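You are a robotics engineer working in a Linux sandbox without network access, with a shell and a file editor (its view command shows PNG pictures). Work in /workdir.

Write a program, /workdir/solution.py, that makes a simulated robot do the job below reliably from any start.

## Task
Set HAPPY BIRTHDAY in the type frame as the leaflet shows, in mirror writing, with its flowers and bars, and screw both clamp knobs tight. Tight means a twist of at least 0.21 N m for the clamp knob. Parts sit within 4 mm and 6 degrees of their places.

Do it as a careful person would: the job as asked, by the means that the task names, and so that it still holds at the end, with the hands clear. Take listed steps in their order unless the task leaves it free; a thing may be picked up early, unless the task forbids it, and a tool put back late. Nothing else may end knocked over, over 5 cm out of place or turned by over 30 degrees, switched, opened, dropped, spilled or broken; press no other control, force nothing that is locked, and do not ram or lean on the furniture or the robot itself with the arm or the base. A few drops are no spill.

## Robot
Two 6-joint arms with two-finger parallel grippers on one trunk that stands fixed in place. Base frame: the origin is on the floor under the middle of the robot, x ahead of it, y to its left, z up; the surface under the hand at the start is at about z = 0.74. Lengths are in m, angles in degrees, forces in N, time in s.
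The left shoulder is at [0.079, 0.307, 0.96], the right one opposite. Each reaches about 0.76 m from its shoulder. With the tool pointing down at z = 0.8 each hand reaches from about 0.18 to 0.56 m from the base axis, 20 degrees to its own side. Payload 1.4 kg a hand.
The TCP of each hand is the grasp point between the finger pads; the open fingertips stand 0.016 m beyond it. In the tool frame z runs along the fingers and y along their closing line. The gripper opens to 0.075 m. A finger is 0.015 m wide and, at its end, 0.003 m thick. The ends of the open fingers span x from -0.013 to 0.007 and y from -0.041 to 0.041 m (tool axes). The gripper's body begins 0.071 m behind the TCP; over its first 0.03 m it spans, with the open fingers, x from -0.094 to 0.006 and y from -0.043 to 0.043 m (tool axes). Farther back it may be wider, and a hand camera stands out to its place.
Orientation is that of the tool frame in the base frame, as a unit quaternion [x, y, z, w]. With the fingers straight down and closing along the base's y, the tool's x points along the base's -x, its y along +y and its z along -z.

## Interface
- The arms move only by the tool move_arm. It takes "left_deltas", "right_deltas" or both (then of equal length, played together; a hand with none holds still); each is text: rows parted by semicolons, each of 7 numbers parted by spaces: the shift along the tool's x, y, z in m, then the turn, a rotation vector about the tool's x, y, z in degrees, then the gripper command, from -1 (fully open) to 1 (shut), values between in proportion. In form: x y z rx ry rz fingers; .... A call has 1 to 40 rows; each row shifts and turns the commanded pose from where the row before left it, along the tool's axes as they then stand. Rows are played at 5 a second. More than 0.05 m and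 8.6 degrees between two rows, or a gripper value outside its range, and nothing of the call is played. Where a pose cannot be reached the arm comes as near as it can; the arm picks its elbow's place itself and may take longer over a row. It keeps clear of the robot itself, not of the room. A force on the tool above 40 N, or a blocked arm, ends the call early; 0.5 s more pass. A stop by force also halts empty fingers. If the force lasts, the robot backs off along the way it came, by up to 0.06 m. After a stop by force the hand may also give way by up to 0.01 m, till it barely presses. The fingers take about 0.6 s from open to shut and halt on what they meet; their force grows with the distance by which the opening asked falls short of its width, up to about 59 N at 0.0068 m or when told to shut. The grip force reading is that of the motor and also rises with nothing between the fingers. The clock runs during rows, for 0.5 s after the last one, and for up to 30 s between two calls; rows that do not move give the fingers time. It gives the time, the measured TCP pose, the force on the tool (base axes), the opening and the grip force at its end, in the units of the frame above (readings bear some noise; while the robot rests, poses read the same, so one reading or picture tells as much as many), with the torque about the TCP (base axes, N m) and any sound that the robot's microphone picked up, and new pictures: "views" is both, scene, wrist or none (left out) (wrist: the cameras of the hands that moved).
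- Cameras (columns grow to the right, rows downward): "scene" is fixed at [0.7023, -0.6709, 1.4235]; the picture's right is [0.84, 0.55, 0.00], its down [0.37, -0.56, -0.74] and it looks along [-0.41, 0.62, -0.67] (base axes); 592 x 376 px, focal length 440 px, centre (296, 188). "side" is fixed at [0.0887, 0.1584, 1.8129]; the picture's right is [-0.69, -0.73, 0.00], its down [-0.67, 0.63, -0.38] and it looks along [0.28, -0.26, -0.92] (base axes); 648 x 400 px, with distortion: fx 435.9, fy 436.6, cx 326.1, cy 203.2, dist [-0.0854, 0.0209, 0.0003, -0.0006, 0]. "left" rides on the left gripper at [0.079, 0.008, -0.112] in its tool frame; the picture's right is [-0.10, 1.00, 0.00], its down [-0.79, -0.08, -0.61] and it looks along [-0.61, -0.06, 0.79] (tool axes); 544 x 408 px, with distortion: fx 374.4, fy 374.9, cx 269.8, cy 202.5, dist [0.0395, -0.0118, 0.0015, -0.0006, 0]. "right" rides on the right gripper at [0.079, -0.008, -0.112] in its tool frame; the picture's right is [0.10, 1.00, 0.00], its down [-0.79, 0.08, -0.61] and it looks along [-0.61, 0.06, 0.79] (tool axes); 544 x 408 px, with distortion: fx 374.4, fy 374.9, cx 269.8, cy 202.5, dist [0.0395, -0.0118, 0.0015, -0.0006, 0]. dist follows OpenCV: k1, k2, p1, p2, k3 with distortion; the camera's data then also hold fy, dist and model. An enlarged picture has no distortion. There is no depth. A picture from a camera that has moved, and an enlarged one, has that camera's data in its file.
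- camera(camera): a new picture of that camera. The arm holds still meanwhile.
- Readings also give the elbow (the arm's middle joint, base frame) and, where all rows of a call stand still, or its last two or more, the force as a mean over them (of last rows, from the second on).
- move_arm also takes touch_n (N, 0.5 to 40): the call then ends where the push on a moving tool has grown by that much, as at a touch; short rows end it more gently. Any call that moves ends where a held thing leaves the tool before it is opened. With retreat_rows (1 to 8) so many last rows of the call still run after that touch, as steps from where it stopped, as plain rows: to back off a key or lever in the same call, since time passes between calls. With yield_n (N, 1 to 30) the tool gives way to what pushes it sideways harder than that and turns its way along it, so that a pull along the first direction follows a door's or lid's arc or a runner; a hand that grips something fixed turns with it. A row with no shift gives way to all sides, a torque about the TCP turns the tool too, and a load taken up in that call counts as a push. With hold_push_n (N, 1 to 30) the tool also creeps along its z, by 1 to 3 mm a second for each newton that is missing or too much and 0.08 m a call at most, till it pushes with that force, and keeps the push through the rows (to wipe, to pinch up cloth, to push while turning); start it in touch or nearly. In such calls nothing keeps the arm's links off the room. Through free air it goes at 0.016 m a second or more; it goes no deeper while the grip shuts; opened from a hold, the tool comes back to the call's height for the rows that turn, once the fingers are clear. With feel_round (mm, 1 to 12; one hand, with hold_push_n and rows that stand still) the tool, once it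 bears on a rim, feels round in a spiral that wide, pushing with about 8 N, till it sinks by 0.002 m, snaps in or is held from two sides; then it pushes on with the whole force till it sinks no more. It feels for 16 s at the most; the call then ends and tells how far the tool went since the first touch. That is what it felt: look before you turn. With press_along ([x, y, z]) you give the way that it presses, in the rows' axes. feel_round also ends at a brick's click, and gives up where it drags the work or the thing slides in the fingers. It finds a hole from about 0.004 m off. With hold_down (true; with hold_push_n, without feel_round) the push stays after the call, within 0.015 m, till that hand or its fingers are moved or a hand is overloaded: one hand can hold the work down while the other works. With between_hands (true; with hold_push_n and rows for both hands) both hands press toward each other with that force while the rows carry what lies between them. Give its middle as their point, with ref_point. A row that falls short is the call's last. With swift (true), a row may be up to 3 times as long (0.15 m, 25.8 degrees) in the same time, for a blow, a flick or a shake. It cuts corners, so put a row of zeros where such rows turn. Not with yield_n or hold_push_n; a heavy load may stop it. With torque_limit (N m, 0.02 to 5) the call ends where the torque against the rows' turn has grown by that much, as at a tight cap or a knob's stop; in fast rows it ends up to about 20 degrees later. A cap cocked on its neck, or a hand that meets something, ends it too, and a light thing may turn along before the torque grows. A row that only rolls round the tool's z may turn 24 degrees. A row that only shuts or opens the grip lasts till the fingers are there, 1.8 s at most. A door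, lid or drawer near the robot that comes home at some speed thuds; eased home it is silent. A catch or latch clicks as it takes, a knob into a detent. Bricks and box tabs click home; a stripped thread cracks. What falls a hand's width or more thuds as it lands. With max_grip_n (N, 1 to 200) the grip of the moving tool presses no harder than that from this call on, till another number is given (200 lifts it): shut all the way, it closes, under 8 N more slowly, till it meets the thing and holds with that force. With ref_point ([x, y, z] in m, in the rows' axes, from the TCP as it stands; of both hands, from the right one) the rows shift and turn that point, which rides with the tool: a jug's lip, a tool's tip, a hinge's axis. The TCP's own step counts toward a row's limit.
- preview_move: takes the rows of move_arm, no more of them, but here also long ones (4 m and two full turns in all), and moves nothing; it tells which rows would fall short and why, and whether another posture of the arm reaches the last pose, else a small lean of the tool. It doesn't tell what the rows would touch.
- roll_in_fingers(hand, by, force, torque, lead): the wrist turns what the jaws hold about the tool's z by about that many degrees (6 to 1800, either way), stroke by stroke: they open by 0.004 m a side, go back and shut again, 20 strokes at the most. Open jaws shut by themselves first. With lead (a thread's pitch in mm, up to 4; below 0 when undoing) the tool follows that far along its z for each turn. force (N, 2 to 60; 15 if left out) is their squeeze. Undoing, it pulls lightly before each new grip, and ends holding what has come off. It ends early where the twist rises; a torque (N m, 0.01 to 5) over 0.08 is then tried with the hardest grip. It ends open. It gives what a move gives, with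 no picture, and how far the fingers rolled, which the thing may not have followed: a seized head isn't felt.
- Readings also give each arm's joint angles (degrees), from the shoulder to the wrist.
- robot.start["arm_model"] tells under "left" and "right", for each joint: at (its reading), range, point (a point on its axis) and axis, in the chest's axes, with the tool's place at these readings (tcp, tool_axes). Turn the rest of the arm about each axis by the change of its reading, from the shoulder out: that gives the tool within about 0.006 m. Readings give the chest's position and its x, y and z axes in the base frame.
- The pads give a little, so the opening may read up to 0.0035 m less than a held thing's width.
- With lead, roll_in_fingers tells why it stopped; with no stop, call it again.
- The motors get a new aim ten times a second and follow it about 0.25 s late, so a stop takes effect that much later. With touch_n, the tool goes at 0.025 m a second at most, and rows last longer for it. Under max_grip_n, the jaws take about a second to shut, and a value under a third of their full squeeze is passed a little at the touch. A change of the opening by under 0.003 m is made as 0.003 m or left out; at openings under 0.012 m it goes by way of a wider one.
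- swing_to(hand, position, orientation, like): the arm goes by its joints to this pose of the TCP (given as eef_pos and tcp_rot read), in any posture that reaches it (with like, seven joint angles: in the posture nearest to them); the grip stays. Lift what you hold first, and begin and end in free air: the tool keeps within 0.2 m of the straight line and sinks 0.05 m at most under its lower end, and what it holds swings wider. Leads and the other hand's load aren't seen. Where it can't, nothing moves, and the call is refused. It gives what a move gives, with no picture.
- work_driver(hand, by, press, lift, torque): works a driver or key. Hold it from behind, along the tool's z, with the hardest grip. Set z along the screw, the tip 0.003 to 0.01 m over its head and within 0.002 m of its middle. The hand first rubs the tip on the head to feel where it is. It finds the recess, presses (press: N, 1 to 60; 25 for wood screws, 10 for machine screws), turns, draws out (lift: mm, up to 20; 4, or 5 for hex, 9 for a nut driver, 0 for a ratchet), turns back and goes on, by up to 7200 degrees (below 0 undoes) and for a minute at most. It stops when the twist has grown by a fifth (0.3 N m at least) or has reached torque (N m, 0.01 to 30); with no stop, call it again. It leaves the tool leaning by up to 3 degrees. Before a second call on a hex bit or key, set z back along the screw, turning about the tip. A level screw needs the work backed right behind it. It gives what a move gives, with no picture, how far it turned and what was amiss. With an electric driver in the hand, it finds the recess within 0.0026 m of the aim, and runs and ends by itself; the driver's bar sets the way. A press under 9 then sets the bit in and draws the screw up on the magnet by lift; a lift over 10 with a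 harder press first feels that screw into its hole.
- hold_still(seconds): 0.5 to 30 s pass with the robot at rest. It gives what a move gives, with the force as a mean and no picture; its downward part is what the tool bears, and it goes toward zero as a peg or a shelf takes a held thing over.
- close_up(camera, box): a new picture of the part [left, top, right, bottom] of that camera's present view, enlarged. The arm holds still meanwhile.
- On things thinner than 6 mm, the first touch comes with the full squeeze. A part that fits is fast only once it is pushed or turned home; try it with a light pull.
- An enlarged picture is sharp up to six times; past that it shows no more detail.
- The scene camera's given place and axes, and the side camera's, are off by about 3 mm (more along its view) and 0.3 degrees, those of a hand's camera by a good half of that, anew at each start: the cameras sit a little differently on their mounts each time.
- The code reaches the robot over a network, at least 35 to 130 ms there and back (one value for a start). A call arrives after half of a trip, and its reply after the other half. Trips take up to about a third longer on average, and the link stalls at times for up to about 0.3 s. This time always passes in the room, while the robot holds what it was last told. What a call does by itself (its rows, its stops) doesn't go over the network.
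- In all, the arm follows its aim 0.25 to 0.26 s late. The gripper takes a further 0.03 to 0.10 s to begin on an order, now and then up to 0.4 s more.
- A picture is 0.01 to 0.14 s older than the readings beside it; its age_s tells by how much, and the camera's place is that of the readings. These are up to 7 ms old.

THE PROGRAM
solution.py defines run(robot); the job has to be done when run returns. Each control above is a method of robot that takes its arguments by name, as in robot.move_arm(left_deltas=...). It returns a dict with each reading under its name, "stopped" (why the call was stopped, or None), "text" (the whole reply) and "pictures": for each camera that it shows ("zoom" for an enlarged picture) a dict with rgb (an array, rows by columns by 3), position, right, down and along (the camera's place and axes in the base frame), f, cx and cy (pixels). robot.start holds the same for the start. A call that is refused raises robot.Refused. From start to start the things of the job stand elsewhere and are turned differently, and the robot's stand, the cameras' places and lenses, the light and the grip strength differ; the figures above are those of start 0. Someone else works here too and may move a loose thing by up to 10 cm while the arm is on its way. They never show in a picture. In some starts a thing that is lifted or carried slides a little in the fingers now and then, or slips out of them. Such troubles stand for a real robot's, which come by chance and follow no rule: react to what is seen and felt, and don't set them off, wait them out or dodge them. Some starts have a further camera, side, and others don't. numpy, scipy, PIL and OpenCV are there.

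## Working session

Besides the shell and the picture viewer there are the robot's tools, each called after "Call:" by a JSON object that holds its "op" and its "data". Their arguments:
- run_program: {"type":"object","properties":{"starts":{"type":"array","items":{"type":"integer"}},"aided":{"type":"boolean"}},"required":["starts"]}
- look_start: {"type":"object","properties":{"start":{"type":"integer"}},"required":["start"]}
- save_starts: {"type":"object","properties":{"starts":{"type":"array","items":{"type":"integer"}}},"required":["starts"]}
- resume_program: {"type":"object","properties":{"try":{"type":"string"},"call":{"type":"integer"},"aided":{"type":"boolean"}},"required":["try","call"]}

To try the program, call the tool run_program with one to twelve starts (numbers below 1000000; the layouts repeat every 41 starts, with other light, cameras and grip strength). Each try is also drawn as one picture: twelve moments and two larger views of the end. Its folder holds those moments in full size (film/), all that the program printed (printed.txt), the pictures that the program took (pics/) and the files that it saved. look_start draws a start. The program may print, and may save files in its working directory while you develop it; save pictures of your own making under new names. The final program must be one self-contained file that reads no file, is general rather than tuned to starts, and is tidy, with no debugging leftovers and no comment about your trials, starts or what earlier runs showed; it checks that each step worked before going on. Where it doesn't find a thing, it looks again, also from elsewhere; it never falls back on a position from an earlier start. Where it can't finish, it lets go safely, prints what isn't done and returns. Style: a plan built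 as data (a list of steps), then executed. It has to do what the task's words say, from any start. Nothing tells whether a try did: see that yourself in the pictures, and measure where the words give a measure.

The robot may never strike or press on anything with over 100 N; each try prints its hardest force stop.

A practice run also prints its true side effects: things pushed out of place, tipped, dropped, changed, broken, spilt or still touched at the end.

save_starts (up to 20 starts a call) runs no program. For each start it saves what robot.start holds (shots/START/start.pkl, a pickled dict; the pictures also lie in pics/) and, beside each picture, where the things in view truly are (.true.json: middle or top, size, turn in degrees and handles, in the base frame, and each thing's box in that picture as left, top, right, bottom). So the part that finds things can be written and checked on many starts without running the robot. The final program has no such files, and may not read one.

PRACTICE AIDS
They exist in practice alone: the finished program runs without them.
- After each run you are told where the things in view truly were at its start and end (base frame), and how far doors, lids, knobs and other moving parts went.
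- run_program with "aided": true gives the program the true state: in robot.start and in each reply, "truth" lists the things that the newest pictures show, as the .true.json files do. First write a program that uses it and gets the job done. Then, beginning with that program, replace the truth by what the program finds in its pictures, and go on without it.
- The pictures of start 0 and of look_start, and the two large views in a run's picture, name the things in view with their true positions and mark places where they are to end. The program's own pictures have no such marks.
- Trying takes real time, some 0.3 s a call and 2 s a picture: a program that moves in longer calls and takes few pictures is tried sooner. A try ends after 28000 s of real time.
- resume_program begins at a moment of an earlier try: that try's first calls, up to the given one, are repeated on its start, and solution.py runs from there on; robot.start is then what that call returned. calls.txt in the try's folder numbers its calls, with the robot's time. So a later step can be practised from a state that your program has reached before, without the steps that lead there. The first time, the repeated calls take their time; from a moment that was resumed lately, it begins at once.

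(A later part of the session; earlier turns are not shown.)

Call:
{"op": "run_program", "data": {"starts": [31,32,33,34,35,36,37,38,39,40]}}

```text
start 31: the program ran to its end; ended at 1665 s after 847 calls; force stops 0; side effects: none; picture: runs/059_start31/film.png
truly, at the start (base frame, m): flower type block middle [0.357, -0.212, 0.752], turned 28.0 degrees; letter h type block middle [0.567, -0.27, 0.752], turned 161.0 degrees; letter a type block middle [0.279, 0.3, 0.752], turned 123.0 degrees; letter p type block middle [0.555, 0.089, 0.752], turned 152.0 degrees; letter p type block middle [0.314, -0.288, 0.752], turned -107.0 degrees; letter y type block middle [0.588, 0.237, 0.752], turned -79.0 degrees; flower type block middle [0.256, 0.039, 0.752], turned -101.0 degrees; letter b type block middle [0.339, 0.173, 0.752], turned -47.0 degrees; letter i type block middle [0.247, -0.021, 0.752], turned 6.0 degrees; letter r type block middle [0.336, 0.267, 0.752], turned 118.0 degrees; letter t type block middle [0.429, -0.188, 0.752], turned 20.0 degrees; letter h type block middle [0.402, 0.396, 0.752], turned -114.0 degrees; letter d type block middle [0.487, -0.156, 0.752], turned 21.0 degrees; letter a type block middle [0.556, 0.143, 0.752], turned -52.0 degrees; letter y type block middle [0.292, -0.241, 0.752], turned 60.0 degrees; spacing bar middle [0.235, 0.168, 0.747], turned 87.0 degrees
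truly, at the end (base frame, m): flower type block middle [0.458, 0.066, 0.758], turned 90.0 degrees; letter h type block middle [0.41, 0.001, 0.758], turned -90.0 degrees; letter a type block middle [0.41, 0.045, 0.758], turned -90.0 degrees; letter p type block middle [0.458, 0.02, 0.758], turned -90.0 degrees; letter p type block middle [0.458, 0.001, 0.758], turned -90.0 degrees; letter y type block middle [0.458, 0.041, 0.758], turned -90.0 degrees; flower type block middle [0.458, -0.068, 0.758], turned -90.0 degrees; letter b type block middle [0.41, -0.072, 0.758], turned -90.0 degrees; letter i type block middle [0.41, -0.056, 0.758], turned -90.0 degrees; letter r type block middle [0.41, -0.039, 0.758], turned -90.0 degrees; letter t type block middle [0.41, -0.019, 0.758], turned -90.0 degrees; letter h type block middle [0.458, -0.044, 0.758], turned 90.0 degrees; letter d type block middle [0.41, 0.022, 0.758], turned -90.0 degrees; letter a type block middle [0.458, -0.021, 0.758], turned -90.0 degrees; letter y type block middle [0.41, 0.069, 0.758], turned -90.0 degrees; spacing bar middle [0.482, 0.0, 0.753], turned 90.0 degrees
The type is set and both knobs are tight: their twist reads 0.48 and 0.45 N m.

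start 32: the program ran to its end; ended at 1531 s after 803 calls; force stops 0; side effects: none; picture: runs/059_start32/film.png
truly, at the start (base frame, m): flower type block middle [0.543, 0.008, 0.752], turned -133.0 degrees; letter h type block middle [0.382, -0.232, 0.752], turned 147.0 degrees; letter a type block middle [0.464, 0.413, 0.752], turned -88.0 degrees; letter p type block middle [0.436, -0.235, 0.752], turned -126.0 degrees; letter p type block middle [0.266, -0.306, 0.752], turned -27.0 degrees; letter y type block middle [0.278, 0.4, 0.752], turned -32.0 degrees; flower type block middle [0.279, 0.083, 0.752], turned 72.0 degrees; letter b type block middle [0.271, 0.255, 0.752], turned -153.0 degrees; letter i type block middle [0.269, -0.255, 0.752], turned 109.0 degrees; letter r type block middle [0.468, 0.29, 0.752], turned 71.0 degrees; letter t type block middle [0.486, -0.048, 0.752], turned 176.0 degrees; letter h type block middle [0.618, 0.415, 0.752], turned 137.0 degrees; letter d type block middle [0.39, -0.16, 0.752], turned -69.0 degrees; letter a type block middle [0.55, 0.209, 0.752], turned -27.0 degrees; letter y type block middle [0.61, -0.215, 0.752], turned 94.0 degrees; spacing bar middle [0.509, 0.505, 0.747], turned -26.0 degrees
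truly, at the end (base frame, m): flower type block middle [0.458, 0.032, 0.758], turned -90.0 degrees; letter h type block middle [0.458, 0.056, 0.758], turned -90.0 degrees; letter a type block middle [0.458, 0.079, 0.758], turned -90.0 degrees; letter p type block middle [0.458, 0.101, 0.758], turned -90.0 degrees; letter p type block middle [0.458, 0.12, 0.758], turned -90.0 degrees; letter y type block middle [0.458, 0.141, 0.758], turned -90.0 degrees; flower type block middle [0.458, 0.166, 0.758], turned -90.0 degrees; letter b type block middle [0.41, 0.028, 0.758], turned -90.0 degrees; letter i type block middle [0.41, 0.044, 0.758], turned 90.0 degrees; letter r type block middle [0.41, 0.061, 0.758], turned -90.0 degrees; letter t type block middle [0.41, 0.081, 0.758], turned -90.0 degrees; letter h type block middle [0.41, 0.101, 0.758], turned 90.0 degrees; letter d type block middle [0.41, 0.122, 0.758], turned -90.0 degrees; letter a type block middle [0.41, 0.145, 0.758], turned -90.0 degrees; letter y type block middle [0.41, 0.169, 0.758], turned -90.0 degrees; spacing bar middle [0.434, 0.1, 0.753], turned -90.0 degrees
The type is set and both knobs are tight: their twist reads 0.49 and 0.46 N m.

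start 33: the program ran to its end; ended at 1375 s after 742 calls; force stops 0; side effects: none; picture: runs/059_start33/film.png
truly, at the start (base frame, m): flower type block middle [0.303, -0.284, 0.752], turned -176.0 degrees; letter h type block middle [0.601, -0.167, 0.752], turned -130.0 degrees; letter a type block middle [0.269, 0.342, 0.752], turned -35.0 degrees; letter p type block middle [0.397, -0.181, 0.752], turned 127.0 degrees; letter p type block middle [0.346, -0.226, 0.752], turned -137.0 degrees; letter y type block middle [0.249, 0.172, 0.752], turned -121.0 degrees; flower type block middle [0.364, 0.201, 0.752], turned 179.0 degrees; letter b type block middle [0.386, 0.292, 0.752], turned -52.0 degrees; letter i type block middle [0.458, -0.288, 0.752], turned 3.0 degrees; letter r type block middle [0.327, 0.346, 0.752], turned -129.0 degrees; letter t type block middle [0.528, -0.279, 0.752], turned -104.0 degrees; letter h type block middle [0.247, 0.445, 0.752], turned -6.0 degrees; letter d type block middle [0.529, -0.14, 0.752], turned 115.0 degrees; letter a type block middle [0.448, 0.433, 0.752], turned 139.0 degrees; letter y type block middle [0.234, -0.178, 0.752], turned 171.0 degrees; spacing bar middle [0.478, 0.295, 0.747], turned -90.0 degrees
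truly, at the end (base frame, m): flower type block middle [0.458, -0.018, 0.758], turned -90.0 degrees; letter h type block middle [0.458, 0.006, 0.758], turned -90.0 degrees; letter a type block middle [0.458, 0.029, 0.758], turned -90.0 degrees; letter p type block middle [0.458, 0.07, 0.758], turned -90.0 degrees; letter p type block middle [0.458, 0.051, 0.758], turned -90.0 degrees; letter y type block middle [0.41, 0.119, 0.758], turned -90.0 degrees; flower type block middle [0.458, 0.117, 0.758], turned 90.0 degrees; letter b type block middle [0.41, -0.022, 0.758], turned -90.0 degrees; letter i type block middle [0.41, -0.006, 0.758], turned 90.0 degrees; letter r type block middle [0.41, 0.011, 0.758], turned -90.0 degrees; letter t type block middle [0.41, 0.031, 0.758], turned -90.0 degrees; letter h type block middle [0.41, 0.051, 0.758], turned -90.0 degrees; letter d type block middle [0.41, 0.072, 0.758], turned -90.0 degrees; letter a type block middle [0.41, 0.095, 0.758], turned -90.0 degrees; letter y type block middle [0.458, 0.091, 0.758], turned -90.0 degrees; spacing bar middle [0.482, 0.05, 0.753], turned -90.0 degrees
The type is set and both knobs are tight: their twist reads 0.49 and 0.50 N m.

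start 34: the program ran to its end; ended at 1417 s after 767 calls; force stops 0; side effects: none; picture: runs/059_start34/film.png
truly, at the start (base frame, m): flower type block middle [0.454, -0.218, 0.752], turned -85.0 degrees; letter h type block middle [0.555, -0.045, 0.752], turned -142.0 degrees; letter a type block middle [0.294, 0.442, 0.752], turned 171.0 degrees; letter p type block middle [0.278, -0.172, 0.752], turned -76.0 degrees; letter p type block middle [0.243, -0.062, 0.752], turned -140.0 degrees; letter y type block middle [0.225, 0.347, 0.752], turned 169.0 degrees; flower type block middle [0.284, 0.127, 0.752], turned -135.0 degrees; letter b type block middle [0.562, 0.081, 0.752], turned 55.0 degrees; letter i type block middle [0.239, 0.02, 0.752], turned -78.0 degrees; letter r type block middle [0.578, 0.131, 0.752], turned 163.0 degrees; letter t type block middle [0.373, -0.345, 0.752], turned 66.0 degrees; letter h type block middle [0.392, 0.396, 0.752], turned -70.0 degrees; letter d type block middle [0.325, -0.247, 0.752], turned -179.0 degrees; letter a type block middle [0.243, 0.189, 0.752], turned -79.0 degrees; letter y type block middle [0.387, -0.18, 0.752], turned -42.0 degrees; spacing bar middle [0.316, 0.279, 0.747], turned 75.0 degrees
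truly, at the end (base frame, m): flower type block middle [0.458, -0.018, 0.758], turned 90.0 degrees; letter h type block middle [0.458, 0.006, 0.758], turned -90.0 degrees; letter a type block middle [0.41, 0.095, 0.758], turned -90.0 degrees; letter p type block middle [0.458, 0.051, 0.758], turned -90.0 degrees; letter p type block middle [0.458, 0.07, 0.758], turned -90.0 degrees; letter y type block middle [0.41, 0.118, 0.758], turned -90.0 degrees; flower type block middle [0.458, 0.117, 0.758], turned 90.0 degrees; letter b type block middle [0.41, -0.022, 0.758], turned -90.0 degrees; letter i type block middle [0.41, -0.006, 0.758], turned -90.0 degrees; letter r type block middle [0.41, 0.011, 0.758], turned -90.0 degrees; letter t type block middle [0.41, 0.031, 0.758], turned -90.0 degrees; letter h type block middle [0.41, 0.051, 0.758], turned -90.0 degrees; letter d type block middle [0.41, 0.072, 0.758], turned -90.0 degrees; letter a type block middle [0.458, 0.029, 0.758], turned -90.0 degrees; letter y type block middle [0.458, 0.091, 0.758], turned -90.0 degrees; spacing bar middle [0.482, 0.05, 0.753], turned 90.0 degrees
The type is set and both knobs are tight: their twist reads 0.48 and 0.44 N m.

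start 35: the program ran to its end; ended at 1464 s after 732 calls; force stops 0; side effects: none; picture: runs/059_start35/film.png
truly, at the start (base frame, m): flower type block middle [0.306, -0.26, 0.752], turned 16.0 degrees; letter h type block middle [0.404, -0.215, 0.752], turned -133.0 degrees; letter a type block middle [0.233, 0.113, 0.752], turned 109.0 degrees; letter p type block middle [0.329, -0.402, 0.752], turned -113.0 degrees; letter p type block middle [0.281, -0.31, 0.752], turned 57.0 degrees; letter y type block middle [0.242, 0.289, 0.752], turned 24.0 degrees; flower type block middle [0.523, 0.166, 0.752], turned 84.0 degrees; letter b type block middle [0.582, 0.364, 0.752], turned 74.0 degrees; letter i type block middle [0.285, -0.022, 0.752], turned -147.0 degrees; letter r type block middle [0.267, 0.167, 0.752], turned -5.0 degrees; letter t type block middle [0.482, -0.186, 0.752], turned -39.0 degrees; letter h type block middle [0.356, 0.305, 0.752], turned -168.0 degrees; letter d type block middle [0.332, -0.343, 0.752], turned 89.0 degrees; letter a type block middle [0.281, 0.407, 0.752], turned 52.0 degrees; letter y type block middle [0.288, -0.131, 0.752], turned 32.0 degrees; spacing bar middle [0.495, 0.331, 0.747], turned -90.0 degrees
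truly, at the end (base frame, m): flower type block middle [0.458, 0.067, 0.758], turned 90.0 degrees; letter h type block middle [0.41, 0.001, 0.758], turned -90.0 degrees; letter a type block middle [0.41, 0.045, 0.758], turned -90.0 degrees; letter p type block middle [0.458, 0.001, 0.758], turned -90.0 degrees; letter p type block middle [0.458, 0.02, 0.758], turned -90.0 degrees; letter y type block middle [0.41, 0.07, 0.758], turned -90.0 degrees; flower type block middle [0.458, -0.068, 0.758], turned 90.0 degrees; letter b type block middle [0.41, -0.072, 0.758], turned -90.0 degrees; letter i type block middle [0.41, -0.056, 0.758], turned -90.0 degrees; letter r type block middle [0.41, -0.039, 0.758], turned -90.0 degrees; letter t type block middle [0.41, -0.019, 0.758], turned -90.0 degrees; letter h type block middle [0.458, -0.044, 0.758], turned 90.0 degrees; letter d type block middle [0.41, 0.022, 0.758], turned -90.0 degrees; letter a type block middle [0.458, -0.021, 0.758], turned -90.0 degrees; letter y type block middle [0.458, 0.041, 0.758], turned -90.0 degrees; spacing bar middle [0.482, 0.0, 0.753], turned -90.0 degrees
The type is set and both knobs are tight: their twist reads 0.49 and 0.41 N m.

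start 36: the program ran to its end; ended at 1756 s after 959 calls; force stops 0; side effects: none; picture: runs/059_start36/film.png
truly, at the start (base frame, m): flower type block middle [0.325, 0.033, 0.752], turned 145.0 degrees; letter h type block middle [0.328, -0.067, 0.752], turned -150.0 degrees; letter a type block middle [0.347, 0.355, 0.752], turned -122.0 degrees; letter p type block middle [0.627, -0.109, 0.752], turned -93.0 degrees; letter p type block middle [0.35, -0.013, 0.752], turned 89.0 degrees; letter y type block middle [0.344, 0.111, 0.752], turned -37.0 degrees; flower type block middle [0.353, 0.427, 0.752], turned -151.0 degrees; letter b type block middle [0.607, 0.337, 0.752], turned -148.0 degrees; letter i type block middle [0.595, -0.23, 0.752], turned -155.0 degrees; letter r type block middle [0.4, 0.009, 0.752], turned 22.0 degrees; letter t type block middle [0.557, -0.142, 0.752], turned 177.0 degrees; letter h type block middle [0.472, 0.405, 0.752], turned 30.0 degrees; letter d type block middle [0.336, -0.183, 0.752], turned -23.0 degrees; letter a type block middle [0.388, 0.184, 0.752], turned -132.0 degrees; letter y type block middle [0.393, -0.198, 0.752], turned -144.0 degrees; spacing bar middle [0.67, 0.036, 0.747], turned -90.0 degrees
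truly, at the end (base frame, m): flower type block middle [0.558, 0.116, 0.758], turned 90.0 degrees; letter h type block middle [0.558, 0.006, 0.758], turned 90.0 degrees; letter a type block middle [0.51, 0.095, 0.758], turned -90.0 degrees; letter p type block middle [0.558, 0.07, 0.758], turned -90.0 degrees; letter p type block middle [0.558, 0.051, 0.758], turned -90.0 degrees; letter y type block middle [0.558, 0.091, 0.758], turned -90.0 degrees; flower type block middle [0.558, -0.018, 0.758], turned 90.0 degrees; letter b type block middle [0.51, -0.022, 0.758], turned -90.0 degrees; letter i type block middle [0.51, -0.006, 0.758], turned -90.0 degrees; letter r type block middle [0.51, 0.011, 0.758], turned -90.0 degrees; letter t type block middle [0.51, 0.031, 0.758], turned -90.0 degrees; letter h type block middle [0.51, 0.051, 0.758], turned -90.0 degrees; letter d type block middle [0.51, 0.072, 0.758], turned -90.0 degrees; letter a type block middle [0.558, 0.029, 0.758], turned -90.0 degrees; letter y type block middle [0.51, 0.119, 0.758], turned -90.0 degrees; spacing bar middle [0.582, 0.05, 0.753], turned 90.0 degrees
The type is set and both knobs are tight: their twist reads 0.51 and 0.44 N m.

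start 37: the program ran to its end; ended at 1864 s after 909 calls; force stops 0; side effects: none; picture: runs/059_start37/film.png
truly, at the start (base frame, m): flower type block middle [0.401, -0.062, 0.752], turned 82.0 degrees; letter h type block middle [0.262, -0.284, 0.752], turned 69.0 degrees; letter a type block middle [0.349, 0.322, 0.752], turned -125.0 degrees; letter p type block middle [0.525, 0.117, 0.752], turned -103.0 degrees; letter p type block middle [0.208, -0.013, 0.752], turned -41.0 degrees; letter y type block middle [0.242, 0.175, 0.752], turned -117.0 degrees; flower type block middle [0.276, 0.238, 0.752], turned 41.0 degrees; letter b type block middle [0.291, 0.179, 0.752], turned 154.0 degrees; letter i type block middle [0.225, -0.107, 0.752], turned -2.0 degrees; letter r type block middle [0.248, 0.108, 0.752], turned 52.0 degrees; letter t type block middle [0.31, 0.125, 0.752], turned 3.0 degrees; letter h type block middle [0.618, 0.354, 0.752], turned 13.0 degrees; letter d type block middle [0.311, -0.128, 0.752], turned 59.0 degrees; letter a type block middle [0.34, 0.484, 0.752], turned 4.0 degrees; letter y type block middle [0.509, -0.18, 0.752], turned 80.0 degrees; spacing bar middle [0.457, 0.377, 0.747], turned -89.0 degrees
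truly, at the end (base frame, m): flower type block middle [0.458, 0.032, 0.758], turned 90.0 degrees; letter h type block middle [0.41, 0.101, 0.758], turned -90.0 degrees; letter a type block middle [0.41, 0.145, 0.758], turned -90.0 degrees; letter p type block middle [0.458, 0.12, 0.758], turned -90.0 degrees; letter p type block middle [0.458, 0.101, 0.758], turned -90.0 degrees; letter y type block middle [0.458, 0.141, 0.758], turned -90.0 degrees; flower type block middle [0.458, 0.166, 0.758], turned -90.0 degrees; letter b type block middle [0.41, 0.028, 0.758], turned -90.0 degrees; letter i type block middle [0.41, 0.044, 0.758], turned -90.0 degrees; letter r type block middle [0.41, 0.061, 0.758], turned -90.0 degrees; letter t type block middle [0.41, 0.081, 0.758], turned -90.0 degrees; letter h type block middle [0.458, 0.057, 0.758], turned -90.0 degrees; letter d type block middle [0.41, 0.122, 0.758], turned -90.0 degrees; letter a type block middle [0.458, 0.08, 0.758], turned -90.0 degrees; letter y type block middle [0.41, 0.169, 0.758], turned -90.0 degrees; spacing bar middle [0.482, 0.101, 0.753], turned -90.0 degrees
The type is set and both knobs are tight: their twist reads 0.44 and 0.42 N m.

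start 38: the program ran to its end; ended at 1369 s after 735 calls; force stops 0; side effects: none; picture: runs/059_start38/film.png
truly, at the start (base frame, m): flower type block middle [0.399, -0.169, 0.752], turned -72.0 degrees; letter h type block middle [0.669, -0.234, 0.752], turned 161.0 degrees; letter a type block middle [0.468, 0.409, 0.752], turned 20.0 degrees; letter p type block middle [0.267, -0.092, 0.752], turned -110.0 degrees; letter p type block middle [0.28, -0.248, 0.752], turned 116.0 degrees; letter y type block middle [0.38, 0.356, 0.752], turned -141.0 degrees; flower type block middle [0.311, 0.406, 0.752], turned 145.0 degrees; letter b type block middle [0.366, 0.2, 0.752], turned -125.0 degrees; letter i type block middle [0.395, -0.232, 0.752], turned 158.0 degrees; letter r type block middle [0.321, -0.025, 0.752], turned 127.0 degrees; letter t type block middle [0.307, 0.054, 0.752], turned 137.0 degrees; letter h type block middle [0.306, 0.178, 0.752], turned -141.0 degrees; letter d type block middle [0.379, -0.114, 0.752], turned 2.0 degrees; letter a type block middle [0.3, 0.111, 0.752], turned -116.0 degrees; letter y type block middle [0.611, 0.029, 0.752], turned -39.0 degrees; spacing bar middle [0.632, 0.382, 0.747], turned -170.0 degrees
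truly, at the end (base frame, m): flower type block middle [0.508, 0.116, 0.758], turned -90.0 degrees; letter h type block middle [0.46, 0.051, 0.758], turned -90.0 degrees; letter a type block middle [0.46, 0.095, 0.758], turned -90.0 degrees; letter p type block middle [0.508, 0.051, 0.758], turned -90.0 degrees; letter p type block middle [0.508, 0.07, 0.758], turned -90.0 degrees; letter y type block middle [0.508, 0.091, 0.758], turned -90.0 degrees; flower type block middle [0.508, -0.018, 0.758], turned 90.0 degrees; letter b type block middle [0.46, -0.022, 0.758], turned -90.0 degrees; letter i type block middle [0.46, -0.006, 0.758], turned -90.0 degrees; letter r type block middle [0.46, 0.011, 0.758], turned -90.0 degrees; letter t type block middle [0.46, 0.031, 0.758], turned -90.0 degrees; letter h type block middle [0.508, 0.006, 0.758], turned 90.0 degrees; letter d type block middle [0.46, 0.072, 0.758], turned -90.0 degrees; letter a type block middle [0.508, 0.029, 0.758], turned -90.0 degrees; letter y type block middle [0.46, 0.118, 0.758], turned -90.0 degrees; spacing bar middle [0.532, 0.05, 0.753], turned 90.0 degrees
The type is set and both knobs are tight: their twist reads 0.47 and 0.45 N m.

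start 39: the program ran to its end; ended at 2085 s after 1061 calls; force stops 0; side effects: none; picture: runs/059_start39/film.png
truly, at the start (base frame, m): flower type block middle [0.374, -0.186, 0.752], turned 148.0 degrees; letter h type block middle [0.711, 0.02, 0.752], turned -150.0 degrees; letter a type block middle [0.463, 0.108, 0.752], turned 178.0 degrees; letter p type block middle [0.348, 0.067, 0.752], turned 162.0 degrees; letter p type block middle [0.508, -0.068, 0.752], turned 4.0 degrees; letter y type block middle [0.402, 0.116, 0.752], turned -61.0 degrees; flower type block middle [0.435, 0.398, 0.752], turned 143.0 degrees; letter b type block middle [0.455, 0.459, 0.752], turned -161.0 degrees; letter i type block middle [0.511, -0.188, 0.752], turned -177.0 degrees; letter r type block middle [0.549, 0.357, 0.752], turned 173.0 degrees; letter t type block middle [0.708, -0.163, 0.752], turned 103.0 degrees; letter h type block middle [0.501, 0.346, 0.752], turned 91.0 degrees; letter d type block middle [0.433, -0.297, 0.752], turned -46.0 degrees; letter a type block middle [0.425, 0.209, 0.752], turned 77.0 degrees; letter y type block middle [0.417, 0.042, 0.752], turned 152.0 degrees; spacing bar middle [0.651, 0.334, 0.747], turned -95.0 degrees
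truly, at the end (base frame, m): flower type block middle [0.608, 0.166, 0.758], turned 90.0 degrees; letter h type block middle [0.56, 0.101, 0.758], turned -90.0 degrees; letter a type block middle [0.56, 0.145, 0.758], turned -90.0 degrees; letter p type block middle [0.608, 0.101, 0.758], turned -90.0 degrees; letter p type block middle [0.608, 0.12, 0.758], turned -90.0 degrees; letter y type block middle [0.608, 0.141, 0.758], turned -90.0 degrees; flower type block middle [0.608, 0.032, 0.758], turned 90.0 degrees; letter b type block middle [0.56, 0.028, 0.758], turned -90.0 degrees; letter i type block middle [0.56, 0.044, 0.758], turned -90.0 degrees; letter r type block middle [0.56, 0.061, 0.758], turned -90.0 degrees; letter t type block middle [0.56, 0.081, 0.758], turned -90.0 degrees; letter h type block middle [0.608, 0.056, 0.758], turned -90.0 degrees; letter d type block middle [0.56, 0.122, 0.758], turned -90.0 degrees; letter a type block middle [0.608, 0.079, 0.758], turned -90.0 degrees; letter y type block middle [0.56, 0.169, 0.758], turned -90.0 degrees; spacing bar middle [0.632, 0.1, 0.753], turned -90.0 degrees
The type is set and both knobs are tight: their twist reads 0.41 and 0.47 N m.

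start 40: the program ran to its end; ended at 1654 s after 911 calls; force stops 0; side effects: none; picture: runs/059_start40/film.png
truly, at the start (base frame, m): flower type block middle [0.759, -0.179, 0.752], turned 92.0 degrees; letter h type block middle [0.72, -0.239, 0.752], turned 145.0 degrees; letter a type block middle [0.563, 0.219, 0.752], turned -90.0 degrees; letter p type block middle [0.364, -0.073, 0.752], turned -82.0 degrees; letter p type block middle [0.347, -0.019, 0.752], turned -36.0 degrees; letter y type block middle [0.451, 0.296, 0.752], turned 87.0 degrees; flower type block middle [0.336, 0.166, 0.752], turned 166.0 degrees; letter b type block middle [0.359, 0.298, 0.752], turned -110.0 degrees; letter i type block middle [0.385, -0.242, 0.752], turned -41.0 degrees; letter r type block middle [0.365, 0.045, 0.752], turned 171.0 degrees; letter t type block middle [0.655, -0.194, 0.752], turned -55.0 degrees; letter h type block middle [0.406, 0.205, 0.752], turned 147.0 degrees; letter d type block middle [0.481, -0.383, 0.752], turned -103.0 degrees; letter a type block middle [0.753, 0.363, 0.752], turned -8.0 degrees; letter y type block middle [0.332, -0.182, 0.752], turned -9.0 degrees; spacing bar middle [0.633, 0.466, 0.747], turned 52.0 degrees
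truly, at the end (base frame, m): flower type block middle [0.558, 0.116, 0.758], turned 90.0 degrees; letter h type block middle [0.51, 0.051, 0.758], turned -90.0 degrees; letter a type block middle [0.558, 0.029, 0.758], turned -90.0 degrees; letter p type block middle [0.558, 0.07, 0.758], turned -90.0 degrees; letter p type block middle [0.558, 0.051, 0.758], turned -90.0 degrees; letter y type block middle [0.558, 0.091, 0.758], turned -90.0 degrees; flower type block middle [0.558, -0.018, 0.758], turned 90.0 degrees; letter b type block middle [0.51, -0.022, 0.758], turned -90.0 degrees; letter i type block middle [0.51, -0.006, 0.758], turned 90.0 degrees; letter r type block middle [0.51, 0.011, 0.758], turned -90.0 degrees; letter t type block middle [0.51, 0.031, 0.758], turned -90.0 degrees; letter h type block middle [0.558, 0.006, 0.758], turned 90.0 degrees; letter d type block middle [0.51, 0.072, 0.758], turned -90.0 degrees; letter a type block middle [0.51, 0.095, 0.758], turned -90.0 degrees; letter y type block middle [0.51, 0.118, 0.758], turned -90.0 degrees; spacing bar middle [0.534, 0.049, 0.753], turned -90.0 degrees
The type is set and both knobs are tight: their twist reads 0.48 and 0.42 N m.
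```

```bash
cd /workdir && cat dev/mont.py; for s in 31 32 33 34 35 36 37 38 39 40; do echo == $s; ls runs/059_start$s | tr '\n' ' '; echo; ls runs/059_start$s/pics/*.png | tail -5 | tr '\n' ' '; echo; done; tail -30 runs/059_start31/calls.txt | cut -c1-220
```

```text
import os
import sys, cv2, numpy as np, os
def mont(files,out,cols=3,scale=1):
    ims=[cv2.imread(f) if isinstance(f,str) else f[:,:,::-1].copy() for f in files]
    for f,im in zip(files,ims):
        if isinstance(f,str): cv2.putText(im,os.path.basename(f)[:-4],(5,15),0,.5,(0,255,255),1)
    H=max(i.shape[0] for i in ims);W=max(i.shape[1] for i in ims)
    ims=[cv2.copyMakeBorder(i,0,H-i.shape[0],0,W-i.shape[1],0) for i in ims]
    cols=min(cols,len(ims))
    while len(ims)%cols: ims.append(np.zeros_like(ims[0]))
    m=np.vstack([np.hstack(ims[j:j+cols]) for j in range(0,len(ims),cols)])
    if scale!=1: m=cv2.resize(m,None,fx=scale,fy=scale,interpolation=cv2.INTER_AREA if scale<1 else cv2.INTER_CUBIC)
    cv2.imwrite(out,m)
if __name__=='__main__':
    mont([f for f in sys.argv[3:] if os.path.exists(f)],'/workdir/tmp/a.png',int(sys.argv[1]),float(sys.argv[2]))
== 31
calls.txt film film.png pics printed.txt solution.py 
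runs/059_start31/pics/867_right.png runs/059_start31/pics/878_right.png runs/059_start31/pics/891_right.png runs/059_start31/pics/893_right.png runs/059_start31/pics/904_right.png 
== 32
calls.txt film film.png pics printed.txt solution.py 
runs/059_start32/pics/827_left.png runs/059_start32/pics/834_left.png runs/059_start32/pics/846_left.png runs/059_start32/pics/848_left.png runs/059_start32/pics/859_left.png 
== 33
calls.txt film film.png pics printed.txt solution.py 
runs/059_start33/pics/761_right.png runs/059_start33/pics/769_right.png runs/059_start33/pics/784_right.png runs/059_start33/pics/786_right.png runs/059_start33/pics/799_right.png 
== 34
calls.txt film film.png pics printed.txt solution.py 
runs/059_start34/pics/790_left.png runs/059_start34/pics/797_left.png runs/059_start34/pics/810_left.png runs/059_start34/pics/812_left.png runs/059_start34/pics/823_left.png 
== 35
calls.txt film film.png pics printed.txt solution.py 
runs/059_start35/pics/756_right.png runs/059_start35/pics/763_right.png runs/059_start35/pics/776_right.png runs/059_start35/pics/779_right.png runs/059_start35/pics/788_right.png 
== 36
calls.txt film film.png pics printed.txt solution.py 
runs/059_start36/pics/940_left.png runs/059_start36/pics/958_left.png runs/059_start36/pics/977_left.png runs/059_start36/pics/987_left.png runs/059_start36/pics/999_left.png 
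== 37
calls.txt film film.png pics printed.txt solution.py 
runs/059_start37/pics/934_left.png runs/059_start37/pics/942_left.png runs/059_start37/pics/955_left.png runs/059_start37/pics/957_left.png runs/059_start37/pics/968_left.png 
== 38
calls.txt film film.png pics printed.txt solution.py 
runs/059_start38/pics/759_left.png runs/059_start38/pics/768_left.png runs/059_start38/pics/779_left.png runs/059_start38/pics/781_left.png runs/059_start38/pics/790_left.png 
== 39
calls.txt film film.png pics printed.txt solution.py 
runs/059_start39/pics/988_left.png runs/059_start39/pics/991_left.png runs/059_start39/pics/993_left.png runs/059_start39/pics/995_left.png runs/059_start39/pics/997_left.png 
== 40
calls.txt film film.png pics printed.txt solution.py 
runs/059_start40/pics/934_left.png runs/059_start40/pics/942_left.png runs/059_start40/pics/955_left.png runs/059_start40/pics/957_left.png runs/059_start40/pics/968_left.png 
818 1624.0 s camera
819 1624.9 s swing_to
820 1625.9 s move_arm
821 1627.3 s move_arm
822 1628.3 s move_arm
823 1629.7 s move_arm
824 1631.1 s move_arm
825 1632.5 s move_arm
826 1633.5 s move_arm
827 1635.2 s move_arm
828 1636.1 s swing_to
829 1637.1 s move_arm
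830 1639.5 s move_arm
831 1639.6 s camera
832 1641.8 s move_arm
833 1641.9 s camera
834 1643.1 s move_arm
835 1644.5 s move_arm
836 1645.9 s move_arm
837 1647.3 s move_arm
838 1648.7 s move_arm
839 1649.7 s move_arm
840 1651.4 s move_arm
841 1652.5 s swing_to
842 1653.5 s move_arm
843 1655.9 s move_arm
844 1656.0 s camera
845 1657.1 s swing_to
846 1658.0 s move_arm
847 1664.7 s move_arm
```

```bash
cd /workdir && F=""; for s in 31 32 33 34 35; do F="$F $(ls runs/059_start$s/pics/*.png | sort -V | tail -3 | tr '\n' ' ')"; done; python3 dev/mont.py 3 1 $F; cp tmp/a.png tmp/fin1.png; F=""; for s in 36 37 38 39 40; do F="$F $(ls runs/059_start$s/pics/*.png | sort -V | tail -3 | tr '\n' ' ')"; done; python3 dev/mont.py 3 1 $F; cp tmp/a.png tmp/fin2.png; for s in 31 32 33 34 35 36 37 38 39 40; do echo == $s; awk '{print $4}' runs/059_start$s/calls.txt | sort | uniq -c | tr '\n' ' '; echo; cat runs/059_start$s/printed.txt | cut -c1-200 | tail -3; done
```

```text
== 31
    217 camera     583 move_arm      47 swing_to 
The type is set and both knobs are tight: their twist reads 0.48 and 0.45 N m.
== 32
    209 camera     546 move_arm      48 swing_to 
The type is set and both knobs are tight: their twist reads 0.49 and 0.46 N m.
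== 33
    195 camera     499 move_arm      48 swing_to 
The type is set and both knobs are tight: their twist reads 0.49 and 0.50 N m.
== 34
    200 camera     520 move_arm      47 swing_to 
The type is set and both knobs are tight: their twist reads 0.48 and 0.44 N m.
== 35
    193 camera     492 move_arm      47 swing_to 
The type is set and both knobs are tight: their twist reads 0.49 and 0.41 N m.
== 36
    246 camera     662 move_arm      51 swing_to 
The type is set and both knobs are tight: their twist reads 0.51 and 0.44 N m.
== 37
    266 camera     594 move_arm      49 swing_to 
The type is set and both knobs are tight: their twist reads 0.44 and 0.42 N m.
== 38
    187 camera     501 move_arm      47 swing_to 
The type is set and both knobs are tight: their twist reads 0.47 and 0.45 N m.
== 39
    276 camera     730 move_arm      55 swing_to 
The type is set and both knobs are tight: their twist reads 0.41 and 0.47 N m.
== 40
    234 camera     627 move_arm      50 swing_to 
The type is set and both knobs are tight: their twist reads 0.48 and 0.42 N m.
```

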